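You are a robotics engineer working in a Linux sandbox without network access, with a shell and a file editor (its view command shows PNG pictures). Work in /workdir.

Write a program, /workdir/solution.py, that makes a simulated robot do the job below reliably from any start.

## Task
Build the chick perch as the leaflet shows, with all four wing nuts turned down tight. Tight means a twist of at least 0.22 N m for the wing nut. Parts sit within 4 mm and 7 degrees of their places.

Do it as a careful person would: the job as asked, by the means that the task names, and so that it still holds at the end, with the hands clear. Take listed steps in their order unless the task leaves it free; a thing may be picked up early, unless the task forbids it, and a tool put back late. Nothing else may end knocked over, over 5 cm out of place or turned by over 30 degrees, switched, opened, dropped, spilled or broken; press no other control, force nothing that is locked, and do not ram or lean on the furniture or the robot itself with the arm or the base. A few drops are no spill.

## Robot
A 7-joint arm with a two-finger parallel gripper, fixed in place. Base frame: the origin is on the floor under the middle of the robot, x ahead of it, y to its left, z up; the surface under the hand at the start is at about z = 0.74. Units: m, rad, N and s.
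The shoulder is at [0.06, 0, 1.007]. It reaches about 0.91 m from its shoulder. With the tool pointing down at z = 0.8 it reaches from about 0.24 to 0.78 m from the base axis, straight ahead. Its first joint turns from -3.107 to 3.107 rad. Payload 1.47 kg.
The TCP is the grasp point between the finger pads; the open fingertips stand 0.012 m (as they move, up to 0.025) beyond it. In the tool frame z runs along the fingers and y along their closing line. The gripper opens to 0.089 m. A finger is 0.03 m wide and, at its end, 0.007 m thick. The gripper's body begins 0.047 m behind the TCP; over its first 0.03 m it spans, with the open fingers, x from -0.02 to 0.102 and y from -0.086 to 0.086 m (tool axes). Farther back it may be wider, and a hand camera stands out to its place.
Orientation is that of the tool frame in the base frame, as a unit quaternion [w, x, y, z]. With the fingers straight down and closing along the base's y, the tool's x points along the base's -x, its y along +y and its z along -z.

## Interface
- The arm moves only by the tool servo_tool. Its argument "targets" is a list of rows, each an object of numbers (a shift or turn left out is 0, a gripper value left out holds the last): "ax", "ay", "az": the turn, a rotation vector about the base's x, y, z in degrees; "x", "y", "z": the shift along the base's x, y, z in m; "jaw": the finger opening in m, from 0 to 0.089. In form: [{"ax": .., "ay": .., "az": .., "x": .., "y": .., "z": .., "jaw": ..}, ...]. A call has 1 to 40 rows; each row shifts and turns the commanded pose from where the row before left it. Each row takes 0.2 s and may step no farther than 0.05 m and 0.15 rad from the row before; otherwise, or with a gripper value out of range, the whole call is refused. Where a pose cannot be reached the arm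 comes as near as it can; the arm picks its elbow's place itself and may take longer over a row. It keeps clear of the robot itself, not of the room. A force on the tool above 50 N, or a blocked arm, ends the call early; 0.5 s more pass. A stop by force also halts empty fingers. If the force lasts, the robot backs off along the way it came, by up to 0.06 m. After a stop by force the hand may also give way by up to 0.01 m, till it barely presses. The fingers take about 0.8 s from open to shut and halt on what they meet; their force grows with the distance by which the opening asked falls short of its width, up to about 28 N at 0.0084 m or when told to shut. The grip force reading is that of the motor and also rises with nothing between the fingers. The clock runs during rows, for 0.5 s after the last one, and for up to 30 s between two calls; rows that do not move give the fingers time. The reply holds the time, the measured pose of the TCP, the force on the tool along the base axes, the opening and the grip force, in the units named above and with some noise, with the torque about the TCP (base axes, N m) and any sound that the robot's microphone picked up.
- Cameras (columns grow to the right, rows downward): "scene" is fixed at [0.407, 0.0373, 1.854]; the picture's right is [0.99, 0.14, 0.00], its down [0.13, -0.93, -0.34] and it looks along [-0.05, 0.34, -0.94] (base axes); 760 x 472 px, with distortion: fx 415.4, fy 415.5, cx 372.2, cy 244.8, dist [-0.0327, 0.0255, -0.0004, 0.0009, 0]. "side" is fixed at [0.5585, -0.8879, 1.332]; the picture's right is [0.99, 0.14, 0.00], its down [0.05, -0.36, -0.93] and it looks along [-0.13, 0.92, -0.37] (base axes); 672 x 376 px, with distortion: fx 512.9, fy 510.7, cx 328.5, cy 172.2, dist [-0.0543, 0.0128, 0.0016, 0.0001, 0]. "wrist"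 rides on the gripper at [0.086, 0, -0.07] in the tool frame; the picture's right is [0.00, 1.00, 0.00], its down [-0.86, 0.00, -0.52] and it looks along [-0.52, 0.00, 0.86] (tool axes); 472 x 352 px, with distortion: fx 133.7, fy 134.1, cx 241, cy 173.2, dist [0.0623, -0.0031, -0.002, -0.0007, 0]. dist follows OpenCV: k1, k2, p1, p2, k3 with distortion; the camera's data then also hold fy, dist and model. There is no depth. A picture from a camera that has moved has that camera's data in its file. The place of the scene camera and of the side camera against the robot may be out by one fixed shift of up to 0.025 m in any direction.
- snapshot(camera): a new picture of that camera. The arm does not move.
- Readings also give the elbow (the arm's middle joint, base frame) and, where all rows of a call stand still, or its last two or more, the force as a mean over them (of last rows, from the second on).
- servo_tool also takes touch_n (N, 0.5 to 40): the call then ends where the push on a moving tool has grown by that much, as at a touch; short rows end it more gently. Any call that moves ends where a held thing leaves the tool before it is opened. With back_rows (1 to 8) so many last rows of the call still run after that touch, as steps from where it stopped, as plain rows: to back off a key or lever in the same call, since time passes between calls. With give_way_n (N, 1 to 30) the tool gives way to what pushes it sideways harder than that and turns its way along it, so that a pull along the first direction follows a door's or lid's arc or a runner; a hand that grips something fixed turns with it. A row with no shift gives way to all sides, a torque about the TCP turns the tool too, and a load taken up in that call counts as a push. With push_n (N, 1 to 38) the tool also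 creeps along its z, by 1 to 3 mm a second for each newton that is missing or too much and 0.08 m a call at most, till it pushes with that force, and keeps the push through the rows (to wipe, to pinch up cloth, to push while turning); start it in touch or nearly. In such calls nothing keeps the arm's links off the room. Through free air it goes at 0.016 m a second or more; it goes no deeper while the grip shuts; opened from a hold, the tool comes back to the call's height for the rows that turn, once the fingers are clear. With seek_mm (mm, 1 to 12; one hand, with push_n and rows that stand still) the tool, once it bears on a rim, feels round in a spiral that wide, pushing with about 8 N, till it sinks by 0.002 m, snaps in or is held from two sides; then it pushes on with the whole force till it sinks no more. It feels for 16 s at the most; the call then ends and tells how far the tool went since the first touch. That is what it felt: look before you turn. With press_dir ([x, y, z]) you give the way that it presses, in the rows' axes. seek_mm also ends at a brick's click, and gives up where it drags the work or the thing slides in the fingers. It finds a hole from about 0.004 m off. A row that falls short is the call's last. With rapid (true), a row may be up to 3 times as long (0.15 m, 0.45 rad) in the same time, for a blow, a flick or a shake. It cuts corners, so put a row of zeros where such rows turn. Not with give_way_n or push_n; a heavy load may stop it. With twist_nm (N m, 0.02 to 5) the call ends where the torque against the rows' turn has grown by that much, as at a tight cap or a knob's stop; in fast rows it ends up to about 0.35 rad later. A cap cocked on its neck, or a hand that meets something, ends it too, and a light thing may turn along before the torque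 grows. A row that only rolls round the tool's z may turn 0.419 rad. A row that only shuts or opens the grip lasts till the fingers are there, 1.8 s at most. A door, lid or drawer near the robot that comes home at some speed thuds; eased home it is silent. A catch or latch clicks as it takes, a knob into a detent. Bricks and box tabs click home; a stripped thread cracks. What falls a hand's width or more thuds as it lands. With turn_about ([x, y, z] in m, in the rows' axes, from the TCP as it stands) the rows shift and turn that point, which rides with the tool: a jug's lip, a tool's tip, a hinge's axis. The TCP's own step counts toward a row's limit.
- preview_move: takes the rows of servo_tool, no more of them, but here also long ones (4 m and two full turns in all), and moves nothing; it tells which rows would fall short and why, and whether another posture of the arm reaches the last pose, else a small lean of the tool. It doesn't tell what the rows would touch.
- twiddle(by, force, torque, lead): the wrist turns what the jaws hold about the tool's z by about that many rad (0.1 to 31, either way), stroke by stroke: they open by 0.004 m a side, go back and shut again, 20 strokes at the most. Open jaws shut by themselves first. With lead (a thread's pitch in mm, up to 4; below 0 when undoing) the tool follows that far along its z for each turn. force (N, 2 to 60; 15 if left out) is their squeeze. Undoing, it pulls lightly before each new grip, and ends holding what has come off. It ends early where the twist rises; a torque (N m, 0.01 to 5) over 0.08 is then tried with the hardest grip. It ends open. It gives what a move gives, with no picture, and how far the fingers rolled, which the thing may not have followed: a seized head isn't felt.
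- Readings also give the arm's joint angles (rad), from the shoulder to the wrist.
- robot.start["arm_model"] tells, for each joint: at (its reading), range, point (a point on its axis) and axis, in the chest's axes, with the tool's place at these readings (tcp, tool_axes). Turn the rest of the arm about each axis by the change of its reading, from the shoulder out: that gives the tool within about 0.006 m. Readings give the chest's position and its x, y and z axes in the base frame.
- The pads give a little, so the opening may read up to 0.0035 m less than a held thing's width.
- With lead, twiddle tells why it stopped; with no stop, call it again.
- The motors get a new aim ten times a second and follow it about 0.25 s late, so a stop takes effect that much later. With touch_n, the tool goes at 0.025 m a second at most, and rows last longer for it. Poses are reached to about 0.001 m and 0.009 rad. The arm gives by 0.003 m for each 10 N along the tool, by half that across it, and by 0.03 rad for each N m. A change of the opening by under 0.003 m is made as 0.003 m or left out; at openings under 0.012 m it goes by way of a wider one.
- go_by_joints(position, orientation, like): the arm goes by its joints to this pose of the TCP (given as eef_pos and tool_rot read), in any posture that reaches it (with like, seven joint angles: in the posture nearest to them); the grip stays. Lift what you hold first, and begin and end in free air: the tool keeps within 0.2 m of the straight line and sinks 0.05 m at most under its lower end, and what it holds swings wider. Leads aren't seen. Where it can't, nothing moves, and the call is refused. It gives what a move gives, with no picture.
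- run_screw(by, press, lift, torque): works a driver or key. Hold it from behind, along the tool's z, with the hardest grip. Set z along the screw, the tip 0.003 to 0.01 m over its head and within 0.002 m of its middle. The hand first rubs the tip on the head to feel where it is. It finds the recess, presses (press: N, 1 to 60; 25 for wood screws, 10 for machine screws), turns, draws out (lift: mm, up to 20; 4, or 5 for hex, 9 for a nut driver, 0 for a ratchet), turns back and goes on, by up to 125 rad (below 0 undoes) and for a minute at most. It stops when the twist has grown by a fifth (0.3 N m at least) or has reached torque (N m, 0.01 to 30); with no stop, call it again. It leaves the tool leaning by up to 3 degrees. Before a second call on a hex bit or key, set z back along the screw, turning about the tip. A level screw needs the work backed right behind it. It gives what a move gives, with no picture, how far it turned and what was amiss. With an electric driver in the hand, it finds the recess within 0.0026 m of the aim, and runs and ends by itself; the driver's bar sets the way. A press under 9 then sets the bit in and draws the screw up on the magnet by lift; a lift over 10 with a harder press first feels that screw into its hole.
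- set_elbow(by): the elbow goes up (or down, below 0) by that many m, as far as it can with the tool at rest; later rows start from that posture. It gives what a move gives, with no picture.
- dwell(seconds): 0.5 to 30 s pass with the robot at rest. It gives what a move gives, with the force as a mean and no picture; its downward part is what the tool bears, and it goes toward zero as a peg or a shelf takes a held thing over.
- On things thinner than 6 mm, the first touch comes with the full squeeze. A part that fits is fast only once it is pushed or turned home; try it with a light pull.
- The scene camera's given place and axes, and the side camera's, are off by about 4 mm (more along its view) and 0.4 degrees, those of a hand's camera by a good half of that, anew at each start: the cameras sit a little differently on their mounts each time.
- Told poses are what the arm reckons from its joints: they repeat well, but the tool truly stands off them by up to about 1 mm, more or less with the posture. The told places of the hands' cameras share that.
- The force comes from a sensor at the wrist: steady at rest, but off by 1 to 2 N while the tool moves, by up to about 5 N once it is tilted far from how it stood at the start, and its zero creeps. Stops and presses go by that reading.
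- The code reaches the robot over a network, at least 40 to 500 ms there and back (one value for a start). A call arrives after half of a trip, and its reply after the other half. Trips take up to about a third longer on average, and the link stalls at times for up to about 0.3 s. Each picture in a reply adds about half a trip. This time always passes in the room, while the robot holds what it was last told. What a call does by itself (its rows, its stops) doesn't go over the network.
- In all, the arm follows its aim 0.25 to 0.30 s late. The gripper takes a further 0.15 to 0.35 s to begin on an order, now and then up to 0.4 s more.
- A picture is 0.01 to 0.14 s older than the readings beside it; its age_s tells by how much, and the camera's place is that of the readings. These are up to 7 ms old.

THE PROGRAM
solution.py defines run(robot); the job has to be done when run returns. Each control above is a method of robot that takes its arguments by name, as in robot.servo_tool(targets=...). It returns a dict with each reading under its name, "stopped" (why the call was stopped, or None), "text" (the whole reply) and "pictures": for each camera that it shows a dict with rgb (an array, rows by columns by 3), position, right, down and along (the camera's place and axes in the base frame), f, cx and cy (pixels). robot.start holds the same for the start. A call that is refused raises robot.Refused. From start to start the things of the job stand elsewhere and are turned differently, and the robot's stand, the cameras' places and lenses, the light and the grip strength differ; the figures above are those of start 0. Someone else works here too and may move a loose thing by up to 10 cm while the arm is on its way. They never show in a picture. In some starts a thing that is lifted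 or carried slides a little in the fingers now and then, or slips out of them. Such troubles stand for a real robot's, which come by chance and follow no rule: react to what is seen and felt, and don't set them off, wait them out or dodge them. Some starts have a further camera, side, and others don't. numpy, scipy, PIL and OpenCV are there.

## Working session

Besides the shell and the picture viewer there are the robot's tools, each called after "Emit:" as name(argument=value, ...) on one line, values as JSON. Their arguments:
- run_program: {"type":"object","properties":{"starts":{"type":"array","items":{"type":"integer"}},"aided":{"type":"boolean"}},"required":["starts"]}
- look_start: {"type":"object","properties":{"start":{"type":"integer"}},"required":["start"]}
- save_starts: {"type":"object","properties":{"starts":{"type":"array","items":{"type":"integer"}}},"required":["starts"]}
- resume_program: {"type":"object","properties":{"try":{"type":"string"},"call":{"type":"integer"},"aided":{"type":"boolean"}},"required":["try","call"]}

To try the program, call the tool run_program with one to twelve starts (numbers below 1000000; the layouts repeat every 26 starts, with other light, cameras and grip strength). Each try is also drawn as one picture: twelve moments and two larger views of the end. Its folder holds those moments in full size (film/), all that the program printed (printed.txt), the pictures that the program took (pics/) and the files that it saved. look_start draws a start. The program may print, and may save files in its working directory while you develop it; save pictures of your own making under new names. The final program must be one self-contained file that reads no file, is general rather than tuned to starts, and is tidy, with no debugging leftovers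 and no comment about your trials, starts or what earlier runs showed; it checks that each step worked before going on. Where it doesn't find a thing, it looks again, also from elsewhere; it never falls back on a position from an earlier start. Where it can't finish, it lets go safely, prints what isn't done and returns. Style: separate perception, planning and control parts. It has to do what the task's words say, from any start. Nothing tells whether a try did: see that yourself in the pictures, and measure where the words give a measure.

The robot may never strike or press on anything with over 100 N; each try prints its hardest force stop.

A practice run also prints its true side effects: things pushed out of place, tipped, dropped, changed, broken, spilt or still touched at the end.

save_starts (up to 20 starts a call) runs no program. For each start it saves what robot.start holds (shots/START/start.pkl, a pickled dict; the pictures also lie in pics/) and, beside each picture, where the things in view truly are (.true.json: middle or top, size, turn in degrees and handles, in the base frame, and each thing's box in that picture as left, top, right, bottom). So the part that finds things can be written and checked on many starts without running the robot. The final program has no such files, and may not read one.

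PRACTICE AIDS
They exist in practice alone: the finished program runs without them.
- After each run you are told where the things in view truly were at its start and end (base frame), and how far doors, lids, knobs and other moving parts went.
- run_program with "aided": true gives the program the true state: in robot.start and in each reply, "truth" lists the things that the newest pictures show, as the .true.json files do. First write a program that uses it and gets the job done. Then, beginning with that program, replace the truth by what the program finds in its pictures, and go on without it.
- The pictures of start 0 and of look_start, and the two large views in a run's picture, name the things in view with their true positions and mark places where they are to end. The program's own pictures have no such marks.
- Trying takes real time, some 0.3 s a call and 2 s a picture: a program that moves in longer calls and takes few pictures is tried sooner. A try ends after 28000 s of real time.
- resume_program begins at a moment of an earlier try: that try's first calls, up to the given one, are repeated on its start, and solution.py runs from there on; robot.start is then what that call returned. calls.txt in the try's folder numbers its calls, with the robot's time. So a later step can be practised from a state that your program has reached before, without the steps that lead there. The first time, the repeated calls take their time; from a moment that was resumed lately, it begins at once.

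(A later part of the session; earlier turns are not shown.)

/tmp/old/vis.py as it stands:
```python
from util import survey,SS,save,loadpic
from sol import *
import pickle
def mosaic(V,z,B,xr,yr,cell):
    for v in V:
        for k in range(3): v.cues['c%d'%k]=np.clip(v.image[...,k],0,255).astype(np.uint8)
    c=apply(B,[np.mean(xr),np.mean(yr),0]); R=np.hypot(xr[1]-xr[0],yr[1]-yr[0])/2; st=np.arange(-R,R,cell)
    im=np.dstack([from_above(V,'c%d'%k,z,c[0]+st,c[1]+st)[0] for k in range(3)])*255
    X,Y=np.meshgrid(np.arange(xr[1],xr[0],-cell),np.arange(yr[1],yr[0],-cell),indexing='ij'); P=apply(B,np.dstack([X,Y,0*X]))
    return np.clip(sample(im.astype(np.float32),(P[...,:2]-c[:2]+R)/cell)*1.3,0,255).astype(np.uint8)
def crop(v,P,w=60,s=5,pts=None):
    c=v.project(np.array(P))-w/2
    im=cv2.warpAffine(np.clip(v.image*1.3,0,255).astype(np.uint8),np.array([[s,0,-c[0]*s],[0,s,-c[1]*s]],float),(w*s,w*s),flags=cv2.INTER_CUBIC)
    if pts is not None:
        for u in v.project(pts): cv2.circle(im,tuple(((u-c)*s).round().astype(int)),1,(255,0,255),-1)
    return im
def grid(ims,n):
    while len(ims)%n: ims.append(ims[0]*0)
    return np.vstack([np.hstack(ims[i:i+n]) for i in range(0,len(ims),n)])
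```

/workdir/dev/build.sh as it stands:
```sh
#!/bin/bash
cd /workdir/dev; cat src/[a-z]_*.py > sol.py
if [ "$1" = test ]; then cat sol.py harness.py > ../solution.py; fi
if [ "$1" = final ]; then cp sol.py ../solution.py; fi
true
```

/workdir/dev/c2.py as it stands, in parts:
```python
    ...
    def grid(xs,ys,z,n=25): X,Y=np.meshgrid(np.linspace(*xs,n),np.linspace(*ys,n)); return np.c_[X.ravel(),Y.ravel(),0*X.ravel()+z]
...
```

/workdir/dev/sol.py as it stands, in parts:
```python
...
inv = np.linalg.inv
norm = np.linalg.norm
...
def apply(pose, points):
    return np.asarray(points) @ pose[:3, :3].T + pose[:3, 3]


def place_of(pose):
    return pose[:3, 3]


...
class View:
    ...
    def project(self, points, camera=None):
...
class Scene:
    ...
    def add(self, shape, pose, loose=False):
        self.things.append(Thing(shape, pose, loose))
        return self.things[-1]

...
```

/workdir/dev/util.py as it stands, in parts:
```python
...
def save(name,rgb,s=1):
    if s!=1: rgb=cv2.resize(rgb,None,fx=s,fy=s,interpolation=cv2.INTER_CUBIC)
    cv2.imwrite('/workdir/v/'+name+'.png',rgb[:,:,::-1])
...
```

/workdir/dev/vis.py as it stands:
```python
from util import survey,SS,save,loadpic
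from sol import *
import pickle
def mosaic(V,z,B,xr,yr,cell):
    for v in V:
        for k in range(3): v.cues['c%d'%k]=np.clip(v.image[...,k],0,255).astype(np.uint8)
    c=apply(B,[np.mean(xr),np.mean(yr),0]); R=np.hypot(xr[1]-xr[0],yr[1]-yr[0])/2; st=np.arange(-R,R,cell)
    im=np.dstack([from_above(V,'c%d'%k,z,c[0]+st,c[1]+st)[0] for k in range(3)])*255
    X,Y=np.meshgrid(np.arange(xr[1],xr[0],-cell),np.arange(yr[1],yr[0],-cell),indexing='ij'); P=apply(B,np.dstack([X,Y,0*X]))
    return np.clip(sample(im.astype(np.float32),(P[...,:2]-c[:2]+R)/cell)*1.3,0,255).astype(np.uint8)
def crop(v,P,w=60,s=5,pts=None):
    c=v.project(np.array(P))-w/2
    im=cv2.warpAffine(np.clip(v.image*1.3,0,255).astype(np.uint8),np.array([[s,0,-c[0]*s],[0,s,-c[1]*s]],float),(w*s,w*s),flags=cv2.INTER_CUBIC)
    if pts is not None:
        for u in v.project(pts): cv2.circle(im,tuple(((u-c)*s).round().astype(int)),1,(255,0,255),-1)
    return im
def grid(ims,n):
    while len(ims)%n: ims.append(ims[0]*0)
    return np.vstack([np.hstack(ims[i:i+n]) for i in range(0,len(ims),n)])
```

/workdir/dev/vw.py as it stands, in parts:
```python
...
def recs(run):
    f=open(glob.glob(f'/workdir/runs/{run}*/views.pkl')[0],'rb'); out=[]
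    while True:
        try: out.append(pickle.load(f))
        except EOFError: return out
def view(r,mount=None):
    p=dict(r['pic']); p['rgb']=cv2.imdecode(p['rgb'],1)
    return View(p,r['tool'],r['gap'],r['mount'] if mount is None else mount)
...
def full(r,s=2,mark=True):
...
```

View /workdir/runs/048_start405/film.png

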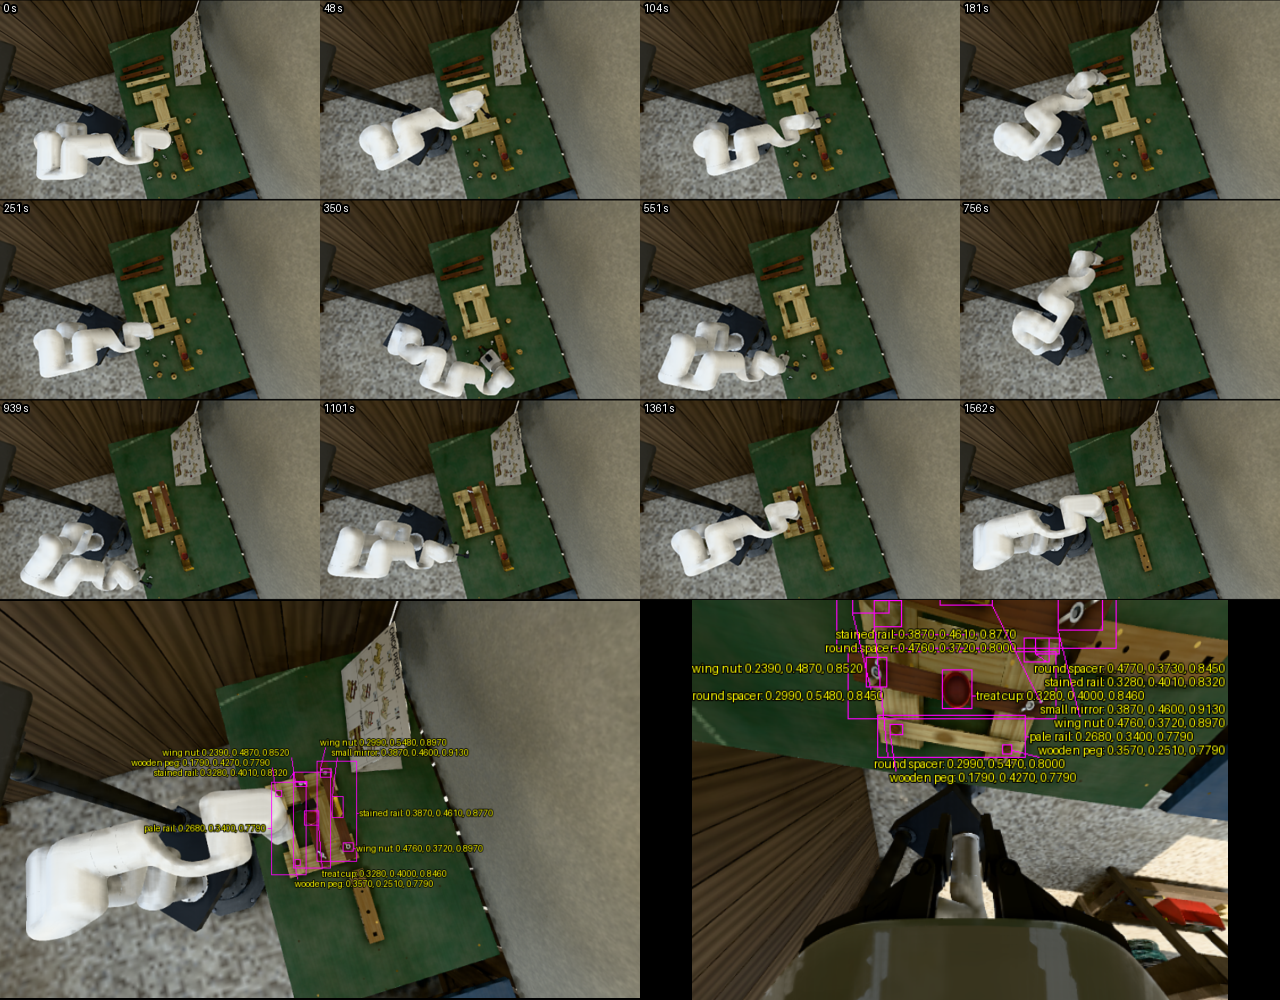

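```bash
cd /workdir/dev; cat src/b_models.py | sed -n 95,260p
```

```text
                    points = solid.middle + (first + second + steps * along) * solid.half
                    seam = self.holds(points + 2e-4 * (first - second)) | self.holds(points + 2e-4 * (second - first))
                    yield np.hstack([points, 0 * points + along, 0 * points + 0.3 * (first + second)])[~seam]

    def outline(self, eye):
        """Rows of point, tangent and outward vector for the edges that may show from eye."""
        edges = list(self.creases)
        for x, y, profile in self.lathes:
            seen = eye - [x, y, 0]
            closed = np.array([(0, profile[0][1]), *profile, (0, profile[-1][1])], float)
            normals = np.diff(closed, axis=0)[:, ::-1] * [1, -1]
            normals /= norm(normals, axis=1, keepdims=True)
            for (radius, z), below, above in zip(profile, normals, normals[1:]):
                outward, tangent = circle(radius)
                points = radius * outward + z * UP
                facing = [((seen - points) * (n[0] * outward + n[1] * UP)).sum(1) > 0 for n in (below, above)]
                shows = (facing[0] != facing[1]) | (facing[0] & (below @ above < 0.5) & self.sharp)
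                edges.append(np.hstack([points + [x, y, 0], tangent, outward])[shows])
            for (r0, z0), (r1, z1) in zip(profile, profile[1:]):
                cosine = (r0 + (r1 - r0) * (seen[2] - z0) / (z1 - z0)) / norm(seen[:2]) if z1 > z0 else 1
                if abs(cosine) < 1:
                    count = int(max(1, (z1 - z0) / 0.002))
                    steps = (np.arange(count)[:, None] + 0.5) / count
                    for angle in np.arctan2(seen[1], seen[0]) + np.arccos(cosine) * np.array([-1, 1]):
                        outward = np.array([np.cos(angle), np.sin(angle), 0])
                        way = (r1 - r0) * outward + (z1 - z0) * UP
                        points = [x, y, z0] + r0 * outward + steps * way
                        edges.append(np.hstack([points, 0 * points + way / norm(way), 0 * points + outward]))
        return np.vstack(edges)


def band(inner, outer):
    return lambda x, y: (np.hypot(x, y) >= inner) & (np.hypot(x, y) < outer)


def strips(x_near, x_far, y_near, y_far):
    """A rectangle with its mirror images about both axes."""
    return lambda x, y: (abs(x) >= x_near) & (abs(x) < x_far) & (abs(y) >= y_near) & (abs(y) < y_far)


def area(x_low, x_high, y_far):
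    return lambda x, y: (x > x_low) & (x < x_high) & (abs(y) < y_far)


HOLE_Y = 0.125                          # bolts, peg holes and rail holes lie this far from the middle
NOTCH_X, FRONT_X, REAR_X = -0.085, 0.0, 0.085
NOTCH_Z, RUNNER_Z = 0.030, 0.038
RAIL_Z, SPACER_Z = 0.019, 0.045
RAIL_HOLE = 0.0051                      # the radius at its rim
BOLT_TOP = {FRONT_X: 0.1078, REAR_X: 0.1528}
STUB = 0.0165                           # of the cup and the mirror
SOCKET_Z = 0.023                        # the height of their foot in the holder
PEG_HEAD = 0.037                        # the head begins this far above the peg's tip


def rail(name, cue):
    return Shape(name, [block((-0.165, 0.165), (-0.017, 0.017), (0, RAIL_Z))], period=np.pi, leans=(0, 90),
                 holes=[(x, 0, z, RAIL_HOLE) for x in (-HOLE_Y, HOLE_Y) for z in (0, RAIL_Z)],
                 patches=[Patch(RAIL_Z, cue, strips(0, 0.11, 0, 0.013)),
                          Patch(RAIL_Z, cue, strips(0.135, 0.16, 0, 0.013)),
                          Patch(RAIL_Z, "no " + cue, strips(0, 0.16, 0.021, 0.027)),
                          Patch(RAIL_Z, "no " + cue, strips(0.17, 0.18, 0, 0.013))])


BASE = Shape(
    "base", period=2 * np.pi,
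    blocks=[block(xs, (side * 0.0805, side * 0.1695), (0, top)) for side in (-1, 1)
            for xs, top in (((-0.125, -0.103), RUNNER_Z), ((-0.103, -0.067), NOTCH_Z), ((-0.067, 0.125), RUNNER_Z))]
    + [block((-0.002, 0.087), (-0.0805, 0.0805), (0, RUNNER_Z))],
    lathes=[(x, y, [(0.003, RUNNER_Z), (0.003, top)]) for x, top in BOLT_TOP.items() for y in (-HOLE_Y, HOLE_Y)],
    holes=[(NOTCH_X, y, NOTCH_Z, 0.004) for y in (-HOLE_Y, HOLE_Y)],
    patches=[Patch(RUNNER_Z, "pale", strips(0, 0.12, 0.085, 0.165)),
             Patch(RUNNER_Z, "pale", area(0.003, 0.082, 0.08)),
             Patch(RUNNER_Z, "no pale", area(-0.125, -0.008, 0.075)),
             Patch(RUNNER_Z, "no pale", area(0.093, 0.125, 0.075)),
             Patch(RUNNER_Z, "no pale", strips(0.13, 0.15, 0.085, 0.165))])
PALE_RAIL = rail("pale rail", "pale")
STAINED_RAIL = rail("stained rail", "stain")
RAILS = (PALE_RAIL, STAINED_RAIL)
SPACER = Shape(
    "spacer", leans=(0, 90),
    lathes=[(0, 0, [(0.0175, 0), (0.0175, SPACER_Z)])], holes=[(0, 0, z, 0.0046) for z in (0, SPACER_Z)],
    patches=[Patch(SPACER_Z, "pale", band(0.007, 0.0155)), Patch(SPACER_Z, "no pale", band(0, 0.0035)),
             Patch(SPACER_Z, "no pale", band(0.021, 0.026))])
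PEG = Shape(
    "peg", sharp=False, leans=(0, 82),
    lathes=[(0, 0, [(0.0026, 0), (0.0038, 0.0012), (0.0038, PEG_HEAD),
                    (0.0075, PEG_HEAD), (0.0095, 0.043), (0.0095, 0.049), (0.0075, 0.055)])],
    patches=[Patch(0.051, "stain", band(0, 0.007)), Patch(0.051, "no stain", band(0.012, 0.017))])
WING = np.array([(0.01, 0.0008), (0.0185, 0.0105), (0.0194, 0.0175), (0.0164, 0.0206), (0.012, 0.02), (0.0066, 0.0098)])
NUT = Shape(
    "wing nut", period=np.pi, leans=(0, 101, 115, 180),
    lathes=[(0, 0, [(0.009, 0), (0.007, 0.01)])], holes=[(0, 0, 0.01, 0.0036)],
    blocks=[block(side * np.array(xs), (-0.002, 0.002), zs) for side in (-1, 1)
            for xs, zs in (((0.008, 0.0135), (0.005, 0.013)), ((0.012, 0.0192), (0.0115, 0.0204)))],
    plates=[(0.002, WING * [side, 1]) for side in (-1, 1)],
    patches=[Patch(0.0097, "shine", band(0.0042, 0.0066)), Patch(0.0097, "no shine", band(0, 0.0025)),
             Patch(0.0097, "cloth", strips(0, 0.006, 0.0095, 0.014)),
             Patch(0.0185, "shine", strips(0.01, 0.018, 0, 0.0018)),
             Patch(0.0185, "no shine", strips(0.01, 0.02, 0.0035, 0.007))])
CUP = Shape(
    "cup", sharp=False, leans=(0, 48, 85, 180),
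    lathes=[(0, 0, [(0.005, 0), (0.005, STUB), (0.019, STUB), (0.0203, 0.025), (0.0217, 0.034), (0.023, 0.043),
                    (0.021, 0.043), (0.02, 0.036)])],
    patches=[Patch(0.04, "red", band(0, 0.02)), Patch(0.04, "no red", band(0.026, 0.032))])
MIRROR = Shape(                         # its rounded corners make it look a little narrower than it is
    "mirror", period=np.pi, leans=(0, 90),
    blocks=[block((-0.027, 0.027), (-0.006, 0.006), (STUB, 0.087)), block((-0.005, 0.005), (-0.005, 0.005), (0, STUB))],
    patches=[Patch(0.087, "yellow", strips(0, 0.025, 0, 0.004)),
             Patch(0.087, "no yellow", strips(0, 0.025, 0.009, 0.015)),
             Patch(0.087, "no yellow", strips(0.031, 0.037, 0, 0.005))])
SOCKETS = {CUP: shift(0, 0, SOCKET_Z), MIRROR: shift(0, -0.075, SOCKET_Z)}      # where they stand in the holder
HOLDER = Shape(
    "holder", period=2 * np.pi, blocks=[block((-0.026, 0.026), (-0.1, 0.138), (0, 0.04))],
    patches=[*(Patch(SOCKET_Z + patch.height, patch.cue, patch.region) for patch in CUP.patches),
             Patch(SOCKET_Z + MIRROR.height, "yellow", lambda x, y: (abs(x) < 0.025) & (abs(y + 0.075) < 0.005)),
             Patch(0.04, "no cloth", lambda x, y: (abs(x) < 0.02) & (abs(y - 0.08) < 0.05))])
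LEAFLET = Shape(                                                                 # about the middle of its foot
    "leaflet", period=2 * np.pi,
    blocks=[block((0.025 * step - 0.01, 0.2), (-0.225, 0.225), (0, 0.045 * (step + 1))) for step in range(6)],
    patches=[Patch(0.0, "cloth", area(-0.025, -0.005, 0.2)), Patch(0.02, "no cloth", area(0.004, 0.024, 0.21)),
             Patch(0.12, "paper", area(0.045, 0.09, 0.21)),
             Patch(0.06, "no paper", lambda x, y: (abs(x - 0.033) < 0.015) & (abs(abs(y) - 0.24) < 0.015))])
ROBOT_FOOT = Shape("robot", lathes=[(0, 0, [(0.085, 0), (0.085, 0.33)])])

WIDE_OPEN = 0.089
CAMERA = shift(0.086, 0, -0.07)         # the camera's place in the tool frame


def fingertip(gap):
    """How far the fingertips stand beyond the TCP; the fingers swing on a parallel linkage."""
    return np.sqrt(0.055 ** 2 - (gap / 2 - 0.009035) ** 2) - 0.02984


def finger_solids(gap):
    tip, face = fingertip(gap), gap / 2
    solids = []
    for side in (-1, 1):
        for half_x, inner, outer, near, far in ((0.016, 0, 0.0068, 0, 0.043), (0.009, 0, 0.0135, 0.009, 0.043),
                                                (0.009, -0.003, 0.026, 0.043, 0.056),
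                                                (0.009, 0.005, 0.0415, 0.056, 0.08),
                                                (0.013, 0.005, 0.055 - 0.145 * gap, 0.061, 0.09)):
            solids.append(block((-half_x, half_x), (side * (face + inner), side * (face + outer)),
                                (tip - near, tip - far)))
    return solids


BODY = [block((-0.03, 0.03), (-0.054, 0.054), (-0.047, -0.07)),
        block((-0.038, 0.038), (-0.054, 0.054), (-0.07, -0.15)),
        block((-0.06, -0.036), (-0.016, 0.016), (-0.083, -0.122)),
        block((0.072, 0.107), (-0.013, 0.013), (-0.064, -0.1)),
        block((0.035, 0.075), (-0.013, 0.013), (-0.085, -0.125)),
        block((-0.05, 0.05), (-0.05, 0.05), (-0.15, -0.3), True)]
BODY_SKIN = np.vstack([skin(solid, 0.03 if solid.round else 0.012) for solid in BODY])


@lru_cache(maxsize=None)
def hand_skin(gap):
    return np.vstack([BODY_SKIN] + [skin(solid, 0.006) for solid in finger_solids(gap)])


class Thing:
    """One thing in the room. It is loose until it has been built in."""

    def __init__(self, shape, pose, loose=False):
        self.shape, self.pose, self.loose = shape, pose, loose
```

```bash
cd /workdir/dev; OMP_NUM_THREADS=1 python3 - <<'E'
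from vw import *
ims=[]
for n in ('048_start405','047_start390'):
    R=recs(n)
    ims+= [full(R[i],1.5,False) for i in (-4,-1)]
save('a',grid(ims,2))
E
```

```text
(no output)
```

View /workdir/v/a.png

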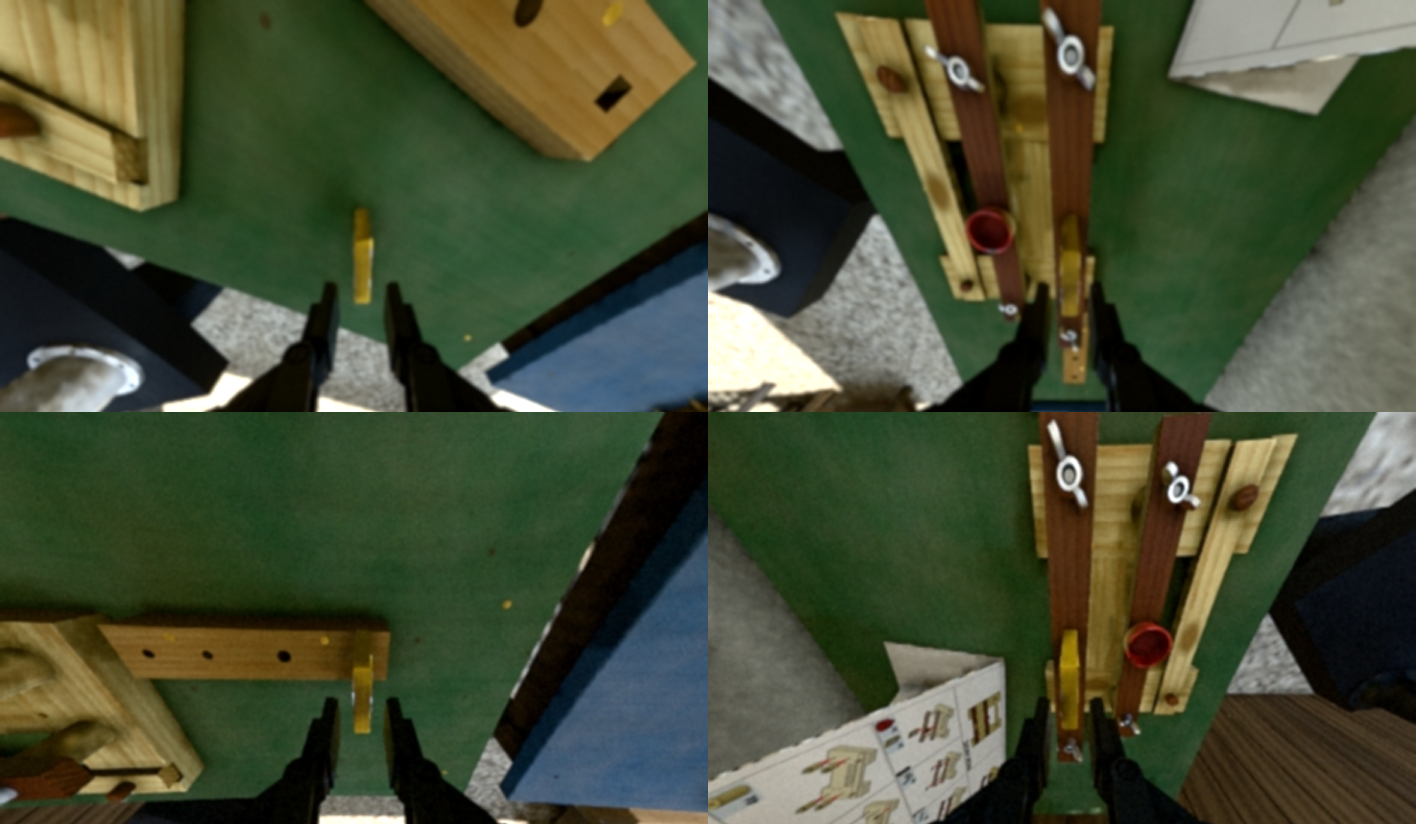

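```bash
cd /workdir/dev; OMP_NUM_THREADS=1 python3 - <<'E'
from vw import *
ims=[]
for n in ('048_start405','047_start391'):
    R=recs(n); mp=[p for nm,p,l in R[45]['things'] if nm=='mirror'][0]; c=apply(mp,[0,0,0.052])
    for side in (1,-1):
        cand=[]
        for i,r in enumerate(R[:110]):
            v=view(r); e=apply(inv(mp),place_of(v.camera))-[0,0,0.052]; u=v.project(c[None])[0]
            if 40<u[0]<430 and 40<u[1]<230 and v.free[int(u[1]),int(u[0])] and (c-place_of(v.camera))@v.camera[:3,2]>0.05: cand.append((side*e[1]/norm(e)**3,i,u))
        for _,i,u in sorted(cand,key=lambda t:-t[0])[:2]:
            v=view(R[i]); x,y=u.astype(int); ims.append(cv2.resize(np.clip(v.image[y-38:y+38,x-38:x+38]*1.2,0,255).astype(np.uint8),None,fx=4,fy=4,interpolation=cv2.INTER_CUBIC))
save('a',grid(ims,4))
E
```

```text
(no output)
```

View /workdir/v/a.png

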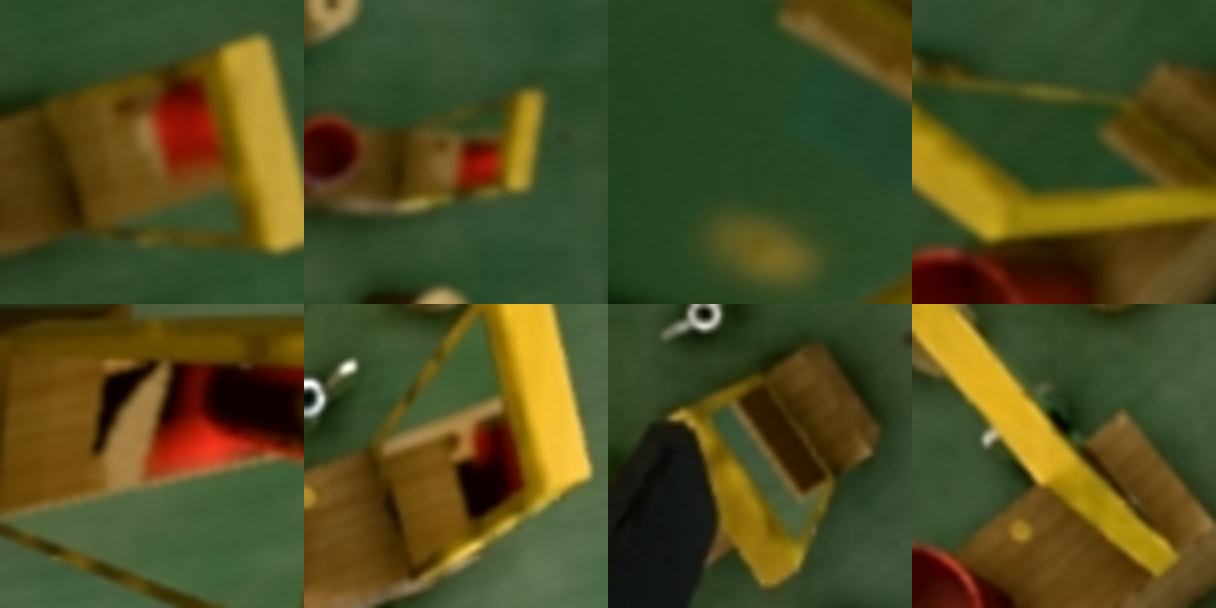

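```bash
cd /workdir/dev; cat src/a_geometry.py; sed -n 1,95p src/b_models.py; sed -n 260,320p src/b_models.py; cat src/f_control.py
```

```text
"""Builds the chick perch with one arm and the camera on its hand.

The parts of this file: geometry, models (kit and hand), perception, planning, control, the job.
Poses are 4 x 4 matrices in the robot's base frame; units are m, rad and N.
"""
from collections import namedtuple
from contextlib import suppress
from functools import lru_cache, partial
from heapq import heappop, heappush
from itertools import cycle, product, tee

import cv2
import numpy as np
from scipy import ndimage
from scipy.spatial.transform import Rotation

# ======================================================================================
# Geometry
# ======================================================================================

TABLE = 0.74
SHOULDER = np.array([0.06, 0.0, 1.007])
FULL_REACH = 0.9                        # nothing on the table farther than this from the shoulder can be got at
UP = np.array([0.0, 0.0, 1.0])
DEG = np.pi / 180
inv = np.linalg.inv
norm = np.linalg.norm


def shift(x=0.0, y=0.0, z=0.0):
    pose = np.eye(4)
    pose[:3, 3] = x, y, z
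    return pose


def turn(x=0.0, y=0.0, z=0.0):
    """The pose turned by a rotation vector."""
    pose = np.eye(4)
    pose[:3, :3] = cv2.Rodrigues(np.array([x, y, z], float))[0]
    return pose


def nudge(step):
    """The pose given by three shifts and a rotation vector."""
    return shift(*step[:3]) @ turn(*step[3:])


def apply(pose, points):
    return np.asarray(points) @ pose[:3, :3].T + pose[:3, 3]


def place_of(pose):
    return pose[:3, 3]


def yaw_of(pose):
    return np.arctan2(pose[1, 0], pose[0, 0])


def lean_of(pose):
    """The angle between a pose's z axis and the vertical."""
    return np.arccos(np.clip(pose[2, 2], -1, 1))


def turn_between(start, end):
    return Rotation.from_matrix(end[:3, :3] @ start[:3, :3].T).as_rotvec()


def step_between(start, end):
    return np.r_[place_of(end) - place_of(start), turn_between(start, end)]


def stepped(pose, step):
    return shift(*step[:3]) @ turned_about(pose, place_of(pose), step[3:])


def pieces(step, length=0.045, swing=0.14):
    """A step cut into equal ones that are no longer and turn no farther than given."""
    count = int(max(1, np.ceil(norm(step[:3]) / length), np.ceil(norm(step[3:]) / swing)))
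    return [step / count] * count


def turned_about(pose, point, rotation):
    """The pose turned about a point by a rotation vector in the base's axes."""
    return shift(*point) @ turn(*rotation) @ shift(*-np.asarray(point)) @ pose


def standing(x, y, yaw=0.0, z=TABLE):
    return shift(x, y, z) @ turn(z=yaw)


def spun(pose, twists):
    """A pose turned about its own z axis by each of some numbers of degrees."""
    return [pose @ turn(z=twist * DEG) for twist in twists]


def azimuth(point):
    return np.arctan2(point[1] - SHOULDER[1], point[0] - SHOULDER[0])


def away_at(point):
    """The level direction away from the robot at a point."""
    return turn(z=azimuth(point))[:3, 0]


def hand_down(point, heading, tilt=0.0):
    """A tool pose with the fingers down and the camera towards heading; tilt raises the camera."""
    return standing(point[0], point[1], heading, point[2]) @ turn(y=-tilt) @ turn(x=np.pi)


def way_out(tool):
    """The steepest direction in which open fingers come off what is between them."""
    way = UP - tool[2, 1] * tool[:3, 1]
    return way / norm(way)


def to_polar(tool):
    """A tool pose as radius, azimuth, height, roll from the outward direction and two leans."""
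    point = place_of(tool)
    local = turn(z=-azimuth(point)) @ tool
    axis = np.cross(-UP, local[:3, 2])
    lean = axis * np.arccos(np.clip(-local[2, 2], -1, 1)) / max(norm(axis), 1e-9)
    roll = yaw_of(turn(*-lean) @ local)
    return np.array([norm((point - SHOULDER)[:2]), azimuth(point), point[2], roll, lean[0], lean[1]])


def from_polar(polar):
    radius, bearing, height, roll, lean_x, lean_y = polar
    return (standing(SHOULDER[0], SHOULDER[1], bearing, height) @ shift(radius)
            @ turn(lean_x, lean_y) @ turn(z=roll) @ turn(x=np.pi))


def line(start, end):
    """Evenly spaced poses on the straight way, without its start."""
    steps = pieces(step_between(start, end))
    return [stepped(start, step * (index + 1)) for index, step in enumerate(steps)]
# ======================================================================================
# Models: the kit and the hand
# ======================================================================================

Solid = namedtuple("Solid", "middle half round")
Patch = namedtuple("Patch", "height cue region")


def block(xs, ys, zs, round=False):
    low, high = np.min([xs, ys, zs], axis=1), np.max([xs, ys, zs], axis=1)
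    return Solid((low + high) / 2, (high - low) / 2, round)


def distance_to(solid, points, grounded=False):
    """Signed distance of points from a solid; a grounded one reaches down without end."""
    offset = points - solid.middle
    over = np.abs(offset) - solid.half
    if grounded:
        over[..., 2] = offset[..., 2] - solid.half[2]
    if solid.round:
        over = np.stack([np.hypot(offset[..., 0], offset[..., 1]) - solid.half[0], over[..., 2]], -1)
    return norm(np.maximum(over, 0), axis=-1) + np.minimum(over.max(-1), 0)


def skin(solid, spacing):
    """Points all over a solid's surface."""
    grid = np.stack(np.meshgrid(*[np.linspace(-1, 1, int(np.ceil(2 * half / spacing)) + 1)
                                  for half in solid.half]), -1).reshape(-1, 3)
    grid = grid[np.abs(grid).max(1) == 1]
    if solid.round:
        grid[:, :2] *= (np.abs(grid[:, :2]).max(1) / np.maximum(norm(grid[:, :2], axis=1), 1e-9))[:, None]
    return solid.middle + grid * solid.half


def circle(radius):
    """Outward and tangent unit vectors round a level circle."""
    angles = np.linspace(0, 2 * np.pi, int(max(12, radius / 0.0003)), endpoint=False)
    outward = np.stack([np.cos(angles), np.sin(angles), 0 * angles], 1)
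    return outward, np.cross(UP, outward)


def plate_edges(half, corners):
    """Rows of point, tangent and outward vector along both rims of an upright plate."""
    for face in (-half, half):
        rim = np.insert(np.array(corners), 1, face, axis=1)
        for start, end in zip(rim, rim[1:]):
            count = int(max(1, norm(end - start) / 0.002))
            points = start + (np.arange(count)[:, None] + 0.5) / count * (end - start)
            outward = (points - rim.mean(0)) / 0.02 + [0, 0.3 * np.sign(face), 0]
            yield np.hstack([points, 0 * points + (end - start) / norm(end - start), outward])


class Shape:
    """A kind of thing, with its foot at z = 0.

    blocks are boxes, lathes are (x, y, [(radius, z), ...]) from the bottom up, and holes are (x, y, z, radius).
    plates, as (half thickness, [(x, z), ...]), give the true edges where the blocks only come near them.
    patches tell how it looks from above, and period is the turn after which it looks the same (0: round).
    leans are the turns about its x axis, in degrees, at which it lies still.
    """

    def __init__(self, name, blocks=(), lathes=(), plates=(), holes=(), patches=(), period=0.0, sharp=True, leans=(0,)):
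        self.name, self.lathes, self.patches, self.period, self.sharp = name, lathes, patches, period, sharp
        self.leans = np.array(leans) * DEG
        self.solids = list(blocks)
        for x, y, profile in lathes:
            for (r0, z0), (r1, z1) in zip(profile, profile[1:]):
                if z1 > z0:
                    radius = (r0 + r1) / 2
                    self.solids.append(block((x - radius, x + radius), (y - radius, y + radius), (z0, z1), True))
        self.skins = [skin(solid, 0.008) for solid in self.solids]
        self.skin = np.vstack(self.skins)
        self.core = np.vstack([skin(solid._replace(half=0.7 * solid.half), 0.008) for solid in self.solids])
        self.tops = np.vstack([points[points[:, 2] == points[:, 2].max()]
                               for points in (skin(solid, 0.016) for solid in self.solids)])
        self.height = self.skin[:, 2].max()
        self.radius = norm(self.skin[:, :2], axis=1).max()
        self.middle = self.height / 2 * UP
        self.creases = ([edge for plate in plates for edge in plate_edges(*plate)]
                        or [edge for solid in blocks for edge in self.block_edges(solid)])
        for x, y, z, radius in holes:
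            outward, tangent = circle(radius)
            self.creases.append(np.hstack([[x, y, z] + radius * outward, tangent, 0 * outward + (UP if z else -UP)]))

    def holds(self, points):
        return np.min([distance_to(solid, points) for solid in self.solids], axis=0) < 0

    def block_edges(self, solid):
        for axis in range(3):
            along, side, other = np.roll(np.eye(3), -axis, axis=0)
            count = int(max(2, solid.half[axis] / 0.0015))
            steps = ((np.arange(count) + 0.5) / count * 2 - 1)[:, None]
            for first in (side, -side):
                for second in (other, -other):
                    points = solid.middle + (first + second + steps * along) * solid.half
        self.shape, self.pose, self.loose = shape, pose, loose
        self.lost = False               # its pose is only a guess
        self.astray = False             # it has been lost at some time, or has not gone to its seat
        self.tries = 0                  # how often it has been chosen
        self.shunned = []               # tool poses at which taking it has failed

    @property
    def place(self):
        return place_of(self.pose)

    @property
    def middle(self):
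        return apply(self.pose, self.shape.middle)

    @property
    def top(self):
        return apply(self.pose, self.shape.skin)[:, 2].max()

    def lose(self):
        self.lost = self.astray = True


def distances(points, things, far=0.03, grounded=True):
    """For each point, up to far, the distance to the nearest thing; if grounded, what stands reaches to the table."""
    least = np.full(len(points), far)
    for thing in things:
        local = apply(inv(thing.pose), points)
        upright = grounded and thing.pose[2, 2] > 0.98
        near = (local[:, 2] < thing.shape.height + far) & (np.hypot(*local.T[:2]) < thing.shape.radius + far)
        if near.any():
            gaps = [distance_to(solid, local[near], upright) for solid in thing.shape.solids]
            least[near] = np.min([least[near], *gaps], axis=0)
    return least


class Relief:
    """A map of the heights of things over a floor, each grown by a margin."""

    CELL, REACH = 0.003, 1.3

    def __init__(self, things, floor=TABLE, margin=0.0):
        self.heights = np.full([int(2 * self.REACH / self.CELL)] * 2, floor, np.float32)
        solids = [apply(thing.pose, points) for thing in things for points in thing.shape.skins]
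        for points in sorted(solids, key=lambda points: points[:, 2].max()):
            outline, top = cv2.convexHull(self.cells(points)), max(floor, points[:, 2].max() + margin)
            cv2.fillConvexPoly(self.heights, outline, top)
            if margin:
                cv2.polylines(self.heights, [outline], True, top, 2 * round(margin / self.CELL))

    def cells(self, points):
        return np.round((points[..., :2] + self.REACH) / self.CELL).astype(np.int32).clip(0, len(self.heights) - 1)

    def lack(self, points):
        """How far each point would have to rise to be clear."""
        cells = self.cells(points)
        return self.heights[cells[..., 1], cells[..., 0]] - points[..., 2]


# ======================================================================================
# Control
# ======================================================================================

SLACK = np.repeat([0.0006, 0.33 * DEG], 3)      # the arm stands at most this far from its commanded pose
STILL = np.zeros(6)
HIGH = 1.09                             # a height of the tool that is clear of everything


class Setback(Exception):
    """A step did not work out this time."""


class Slip(Setback):
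    """What was held has left the fingers."""


class BaseMoved(Setback):
    """The base is no longer where it was seen."""


class Arm:
    """The arm, its gripper and its camera. tool is the measured pose and aim the commanded one."""

    def __init__(self, robot):
        self.robot = robot
        self.mount = np.eye(4)
        self.note(robot.start)

    def call(self, control, **arguments):
        try:
            return getattr(self.robot, control)(**arguments)
        except self.robot.Refused as refusal:
            raise Setback(f"the robot refused a move ({refusal})") from refusal

    def note(self, reply, aim=None):
        w, x, y, z = reply["tool_rot"]
        self.tool = shift(*reply["eef_pos"])
        self.tool[:3, :3] = Rotation.from_quat([x, y, z, w]).as_matrix()
        self.aim = self.tool if aim is None else stepped(self.tool, step_between(self.tool, aim).clip(-SLACK, SLACK))
        self.gap = reply["finger_gap"]
        self.force = np.array(reply.get("mean force", reply["contact_force"]))
        self.torque = np.array(reply["wrist_torque"])
        self.joints = np.array(reply["joint angles"])
        self.stopped = bool(reply["stopped"])

    @property
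    def height(self):
        return self.tool[2, 3]

    def send(self, rows, **options):
        """Runs rows, each a step or an opening of the fingers; False if something stopped them."""
        for first in range(0, len(rows), 40):
            targets, aim = [], self.aim
            for row in rows[first:first + 40]:
                if np.ndim(row):
                    targets.append(dict(zip(("x", "y", "z", "ax", "ay", "az"), np.r_[row[:3], row[3:] / DEG].tolist())))
                    aim = stepped(aim, row)
                else:
                    targets.append({"jaw": float(min(row, WIDE_OPEN))})
            self.note(self.call("servo_tool", targets=targets, **options), aim)
            if self.stopped:
                return False
        return True

    def follow(self, *legs):
        """Goes through lists of poses, with a pause at the end of each."""
        rows, last = [], self.aim
        for poses in legs:
            for goal in poses:
                for pose in line(last, goal):
                    rows.append(step_between(last, pose))
                    last = pose
            rows += [STILL] * 2
        return self.send(rows)

    def settle(self, goal):
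        """Closes what small gap is left to a goal."""
        for _ in range(2):
            step = step_between(self.aim, goal)
            if (abs(step) > SLACK / 3).any():
                self.send([*pieces(step, 0.015, 0.06), STILL])

    def feel(self, way, touch, pace=0.002):
        """Moves straight along way until the push has grown by touch; False if it did."""
        return self.send(pieces(np.r_[way, 0, 0, 0], pace), touch_n=touch)

    def feel_to(self, goal, touch, pace=0.002):
        return self.feel(place_of(goal) - place_of(self.aim), touch, pace)

    def lower_to(self, height, touch, pace=0.002):
        return self.feel(min(height - self.aim[2, 3], 0) * UP, touch, pace)

    def rolling(self, angle, pace=0.4):
        """The rows that roll a downward tool, anticlockwise from above."""
        return pieces(np.r_[0, 0, 0, angle * UP], swing=pace)

    def unwind(self):
        """Goes from a high pose to one in the posture that has the elbow up and the wrist unrolled."""
        self.send([*pieces(np.r_[max(0.0, HIGH - self.height) * UP, 0, 0, 0]), WIDE_OPEN])
        bearing = azimuth(place_of(self.tool))
        goal = from_polar([0.4, bearing, HIGH, 0, 0, 0])
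        x, y, z, w = Rotation.from_matrix(goal[:3, :3]).as_quat().tolist()
        with suppress(Setback):
            self.note(self.call("go_by_joints", position=place_of(goal).tolist(), orientation=[w, x, y, z],
                                like=[float(bearing), -0.2, 0, 1.9, 0, 1.4, 0]))

    def raise_elbow(self):
        """Brings an elbow that has drifted sideways back over the arm."""
        if abs(self.joints[2]) > 0.5:
            with suppress(Setback):
                self.note(self.call("set_elbow", by=0.1), self.aim)

    def look(self):
        return View(self.call("snapshot", camera="wrist")["pictures"]["wrist"], self.tool, self.gap, self.mount)
```

```bash
cd /workdir/dev; awk 'length>120' sol.py | wc -l; python3 -m pyflakes sol.py 2>&1 | head; python3 - <<'E'
import ast,re,collections
src=open('sol.py').read(); t=ast.parse(src)
names=set()
for n in ast.walk(t):
    if isinstance(n,(ast.FunctionDef,ast.ClassDef)): names.add(n.name)
for n in t.body:
    if isinstance(n,ast.Assign):
        for x in ast.walk(n.targets[0]):
            if isinstance(x,ast.Name): names.add(x.id)
    if isinstance(n,(ast.Import,ast.ImportFrom)):
        for a in n.names: names.add(a.asname or a.name)
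print([n for n in names if len(re.findall(r'\b'+re.escape(n)+r'\b',src))<2])
for f in ast.walk(t):
    if isinstance(f,ast.FunctionDef):
        used={x.id for x in ast.walk(f) if isinstance(x,ast.Name) and isinstance(x.ctx,ast.Load)}
        st={x.id for x in ast.walk(f) if isinstance(x,ast.Name) and isinstance(x.ctx,ast.Store)}|{a.arg for a in f.args.args}
        u=[n for n in st-used if n not in('_','self','cls')]
        if u: print(f.name,u)
E
grep -n -i -E "trial|start [0-9]|debug|TODO|open\(|truth" sol.py
```

```text
0
python3.13: No module named pyflakes
['run']
692:    def motion(trial):
693:        return pivot @ nudge(trial[:6]) @ inv(pivot)
695:    def misses(trial, view, points, edges, normals):
696:        camera = view.told @ nudge(trial[6:]) if calibrate else view.camera
697:        return ((view.project(apply(motion(trial), points), camera) - edges) * normals).sum(1)
754:    def evidence(trial):
757:            if match := match_edges(shape, trial, view, nearby(shape, trial, things), 2):
766:        pose = max((fit(shape, trial, views, things, (0.003, 0.005, 0.005, 0.2, 0.1, 0.05), (5, 4, 3, 2, 1.5),
767:                        pivot).pose for trial in rolled), key=evidence)
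```

```bash
cd /workdir/dev; sed -i 's/\btrial\b/guess/g' src/c_perception.py; ./build.sh test; awk 'length>120' sol.py | wc -l; grep -n "guess" src/c_perception.py | head -20
```

```text
0
241:    def motion(guess):
242:        return pivot @ nudge(guess[:6]) @ inv(pivot)
244:    def misses(guess, view, points, edges, normals):
245:        camera = view.told @ nudge(guess[6:]) if calibrate else view.camera
246:        return ((view.project(apply(motion(guess), points), camera) - edges) * normals).sum(1)
303:    def evidence(guess):
306:            if match := match_edges(shape, guess, view, nearby(shape, guess, things), 2):
315:        pose = max((fit(shape, guess, views, things, (0.003, 0.005, 0.005, 0.2, 0.1, 0.05), (5, 4, 3, 2, 1.5),
316:                        pivot).pose for guess in rolled), key=evidence)
413:def guesses(shape, clues, relief, middle, span, count, random):
438:    Random guesses are bettered step by step.
449:    turns, middles, askew = guesses(shape, clues, relief, middle, span, count, random)
```

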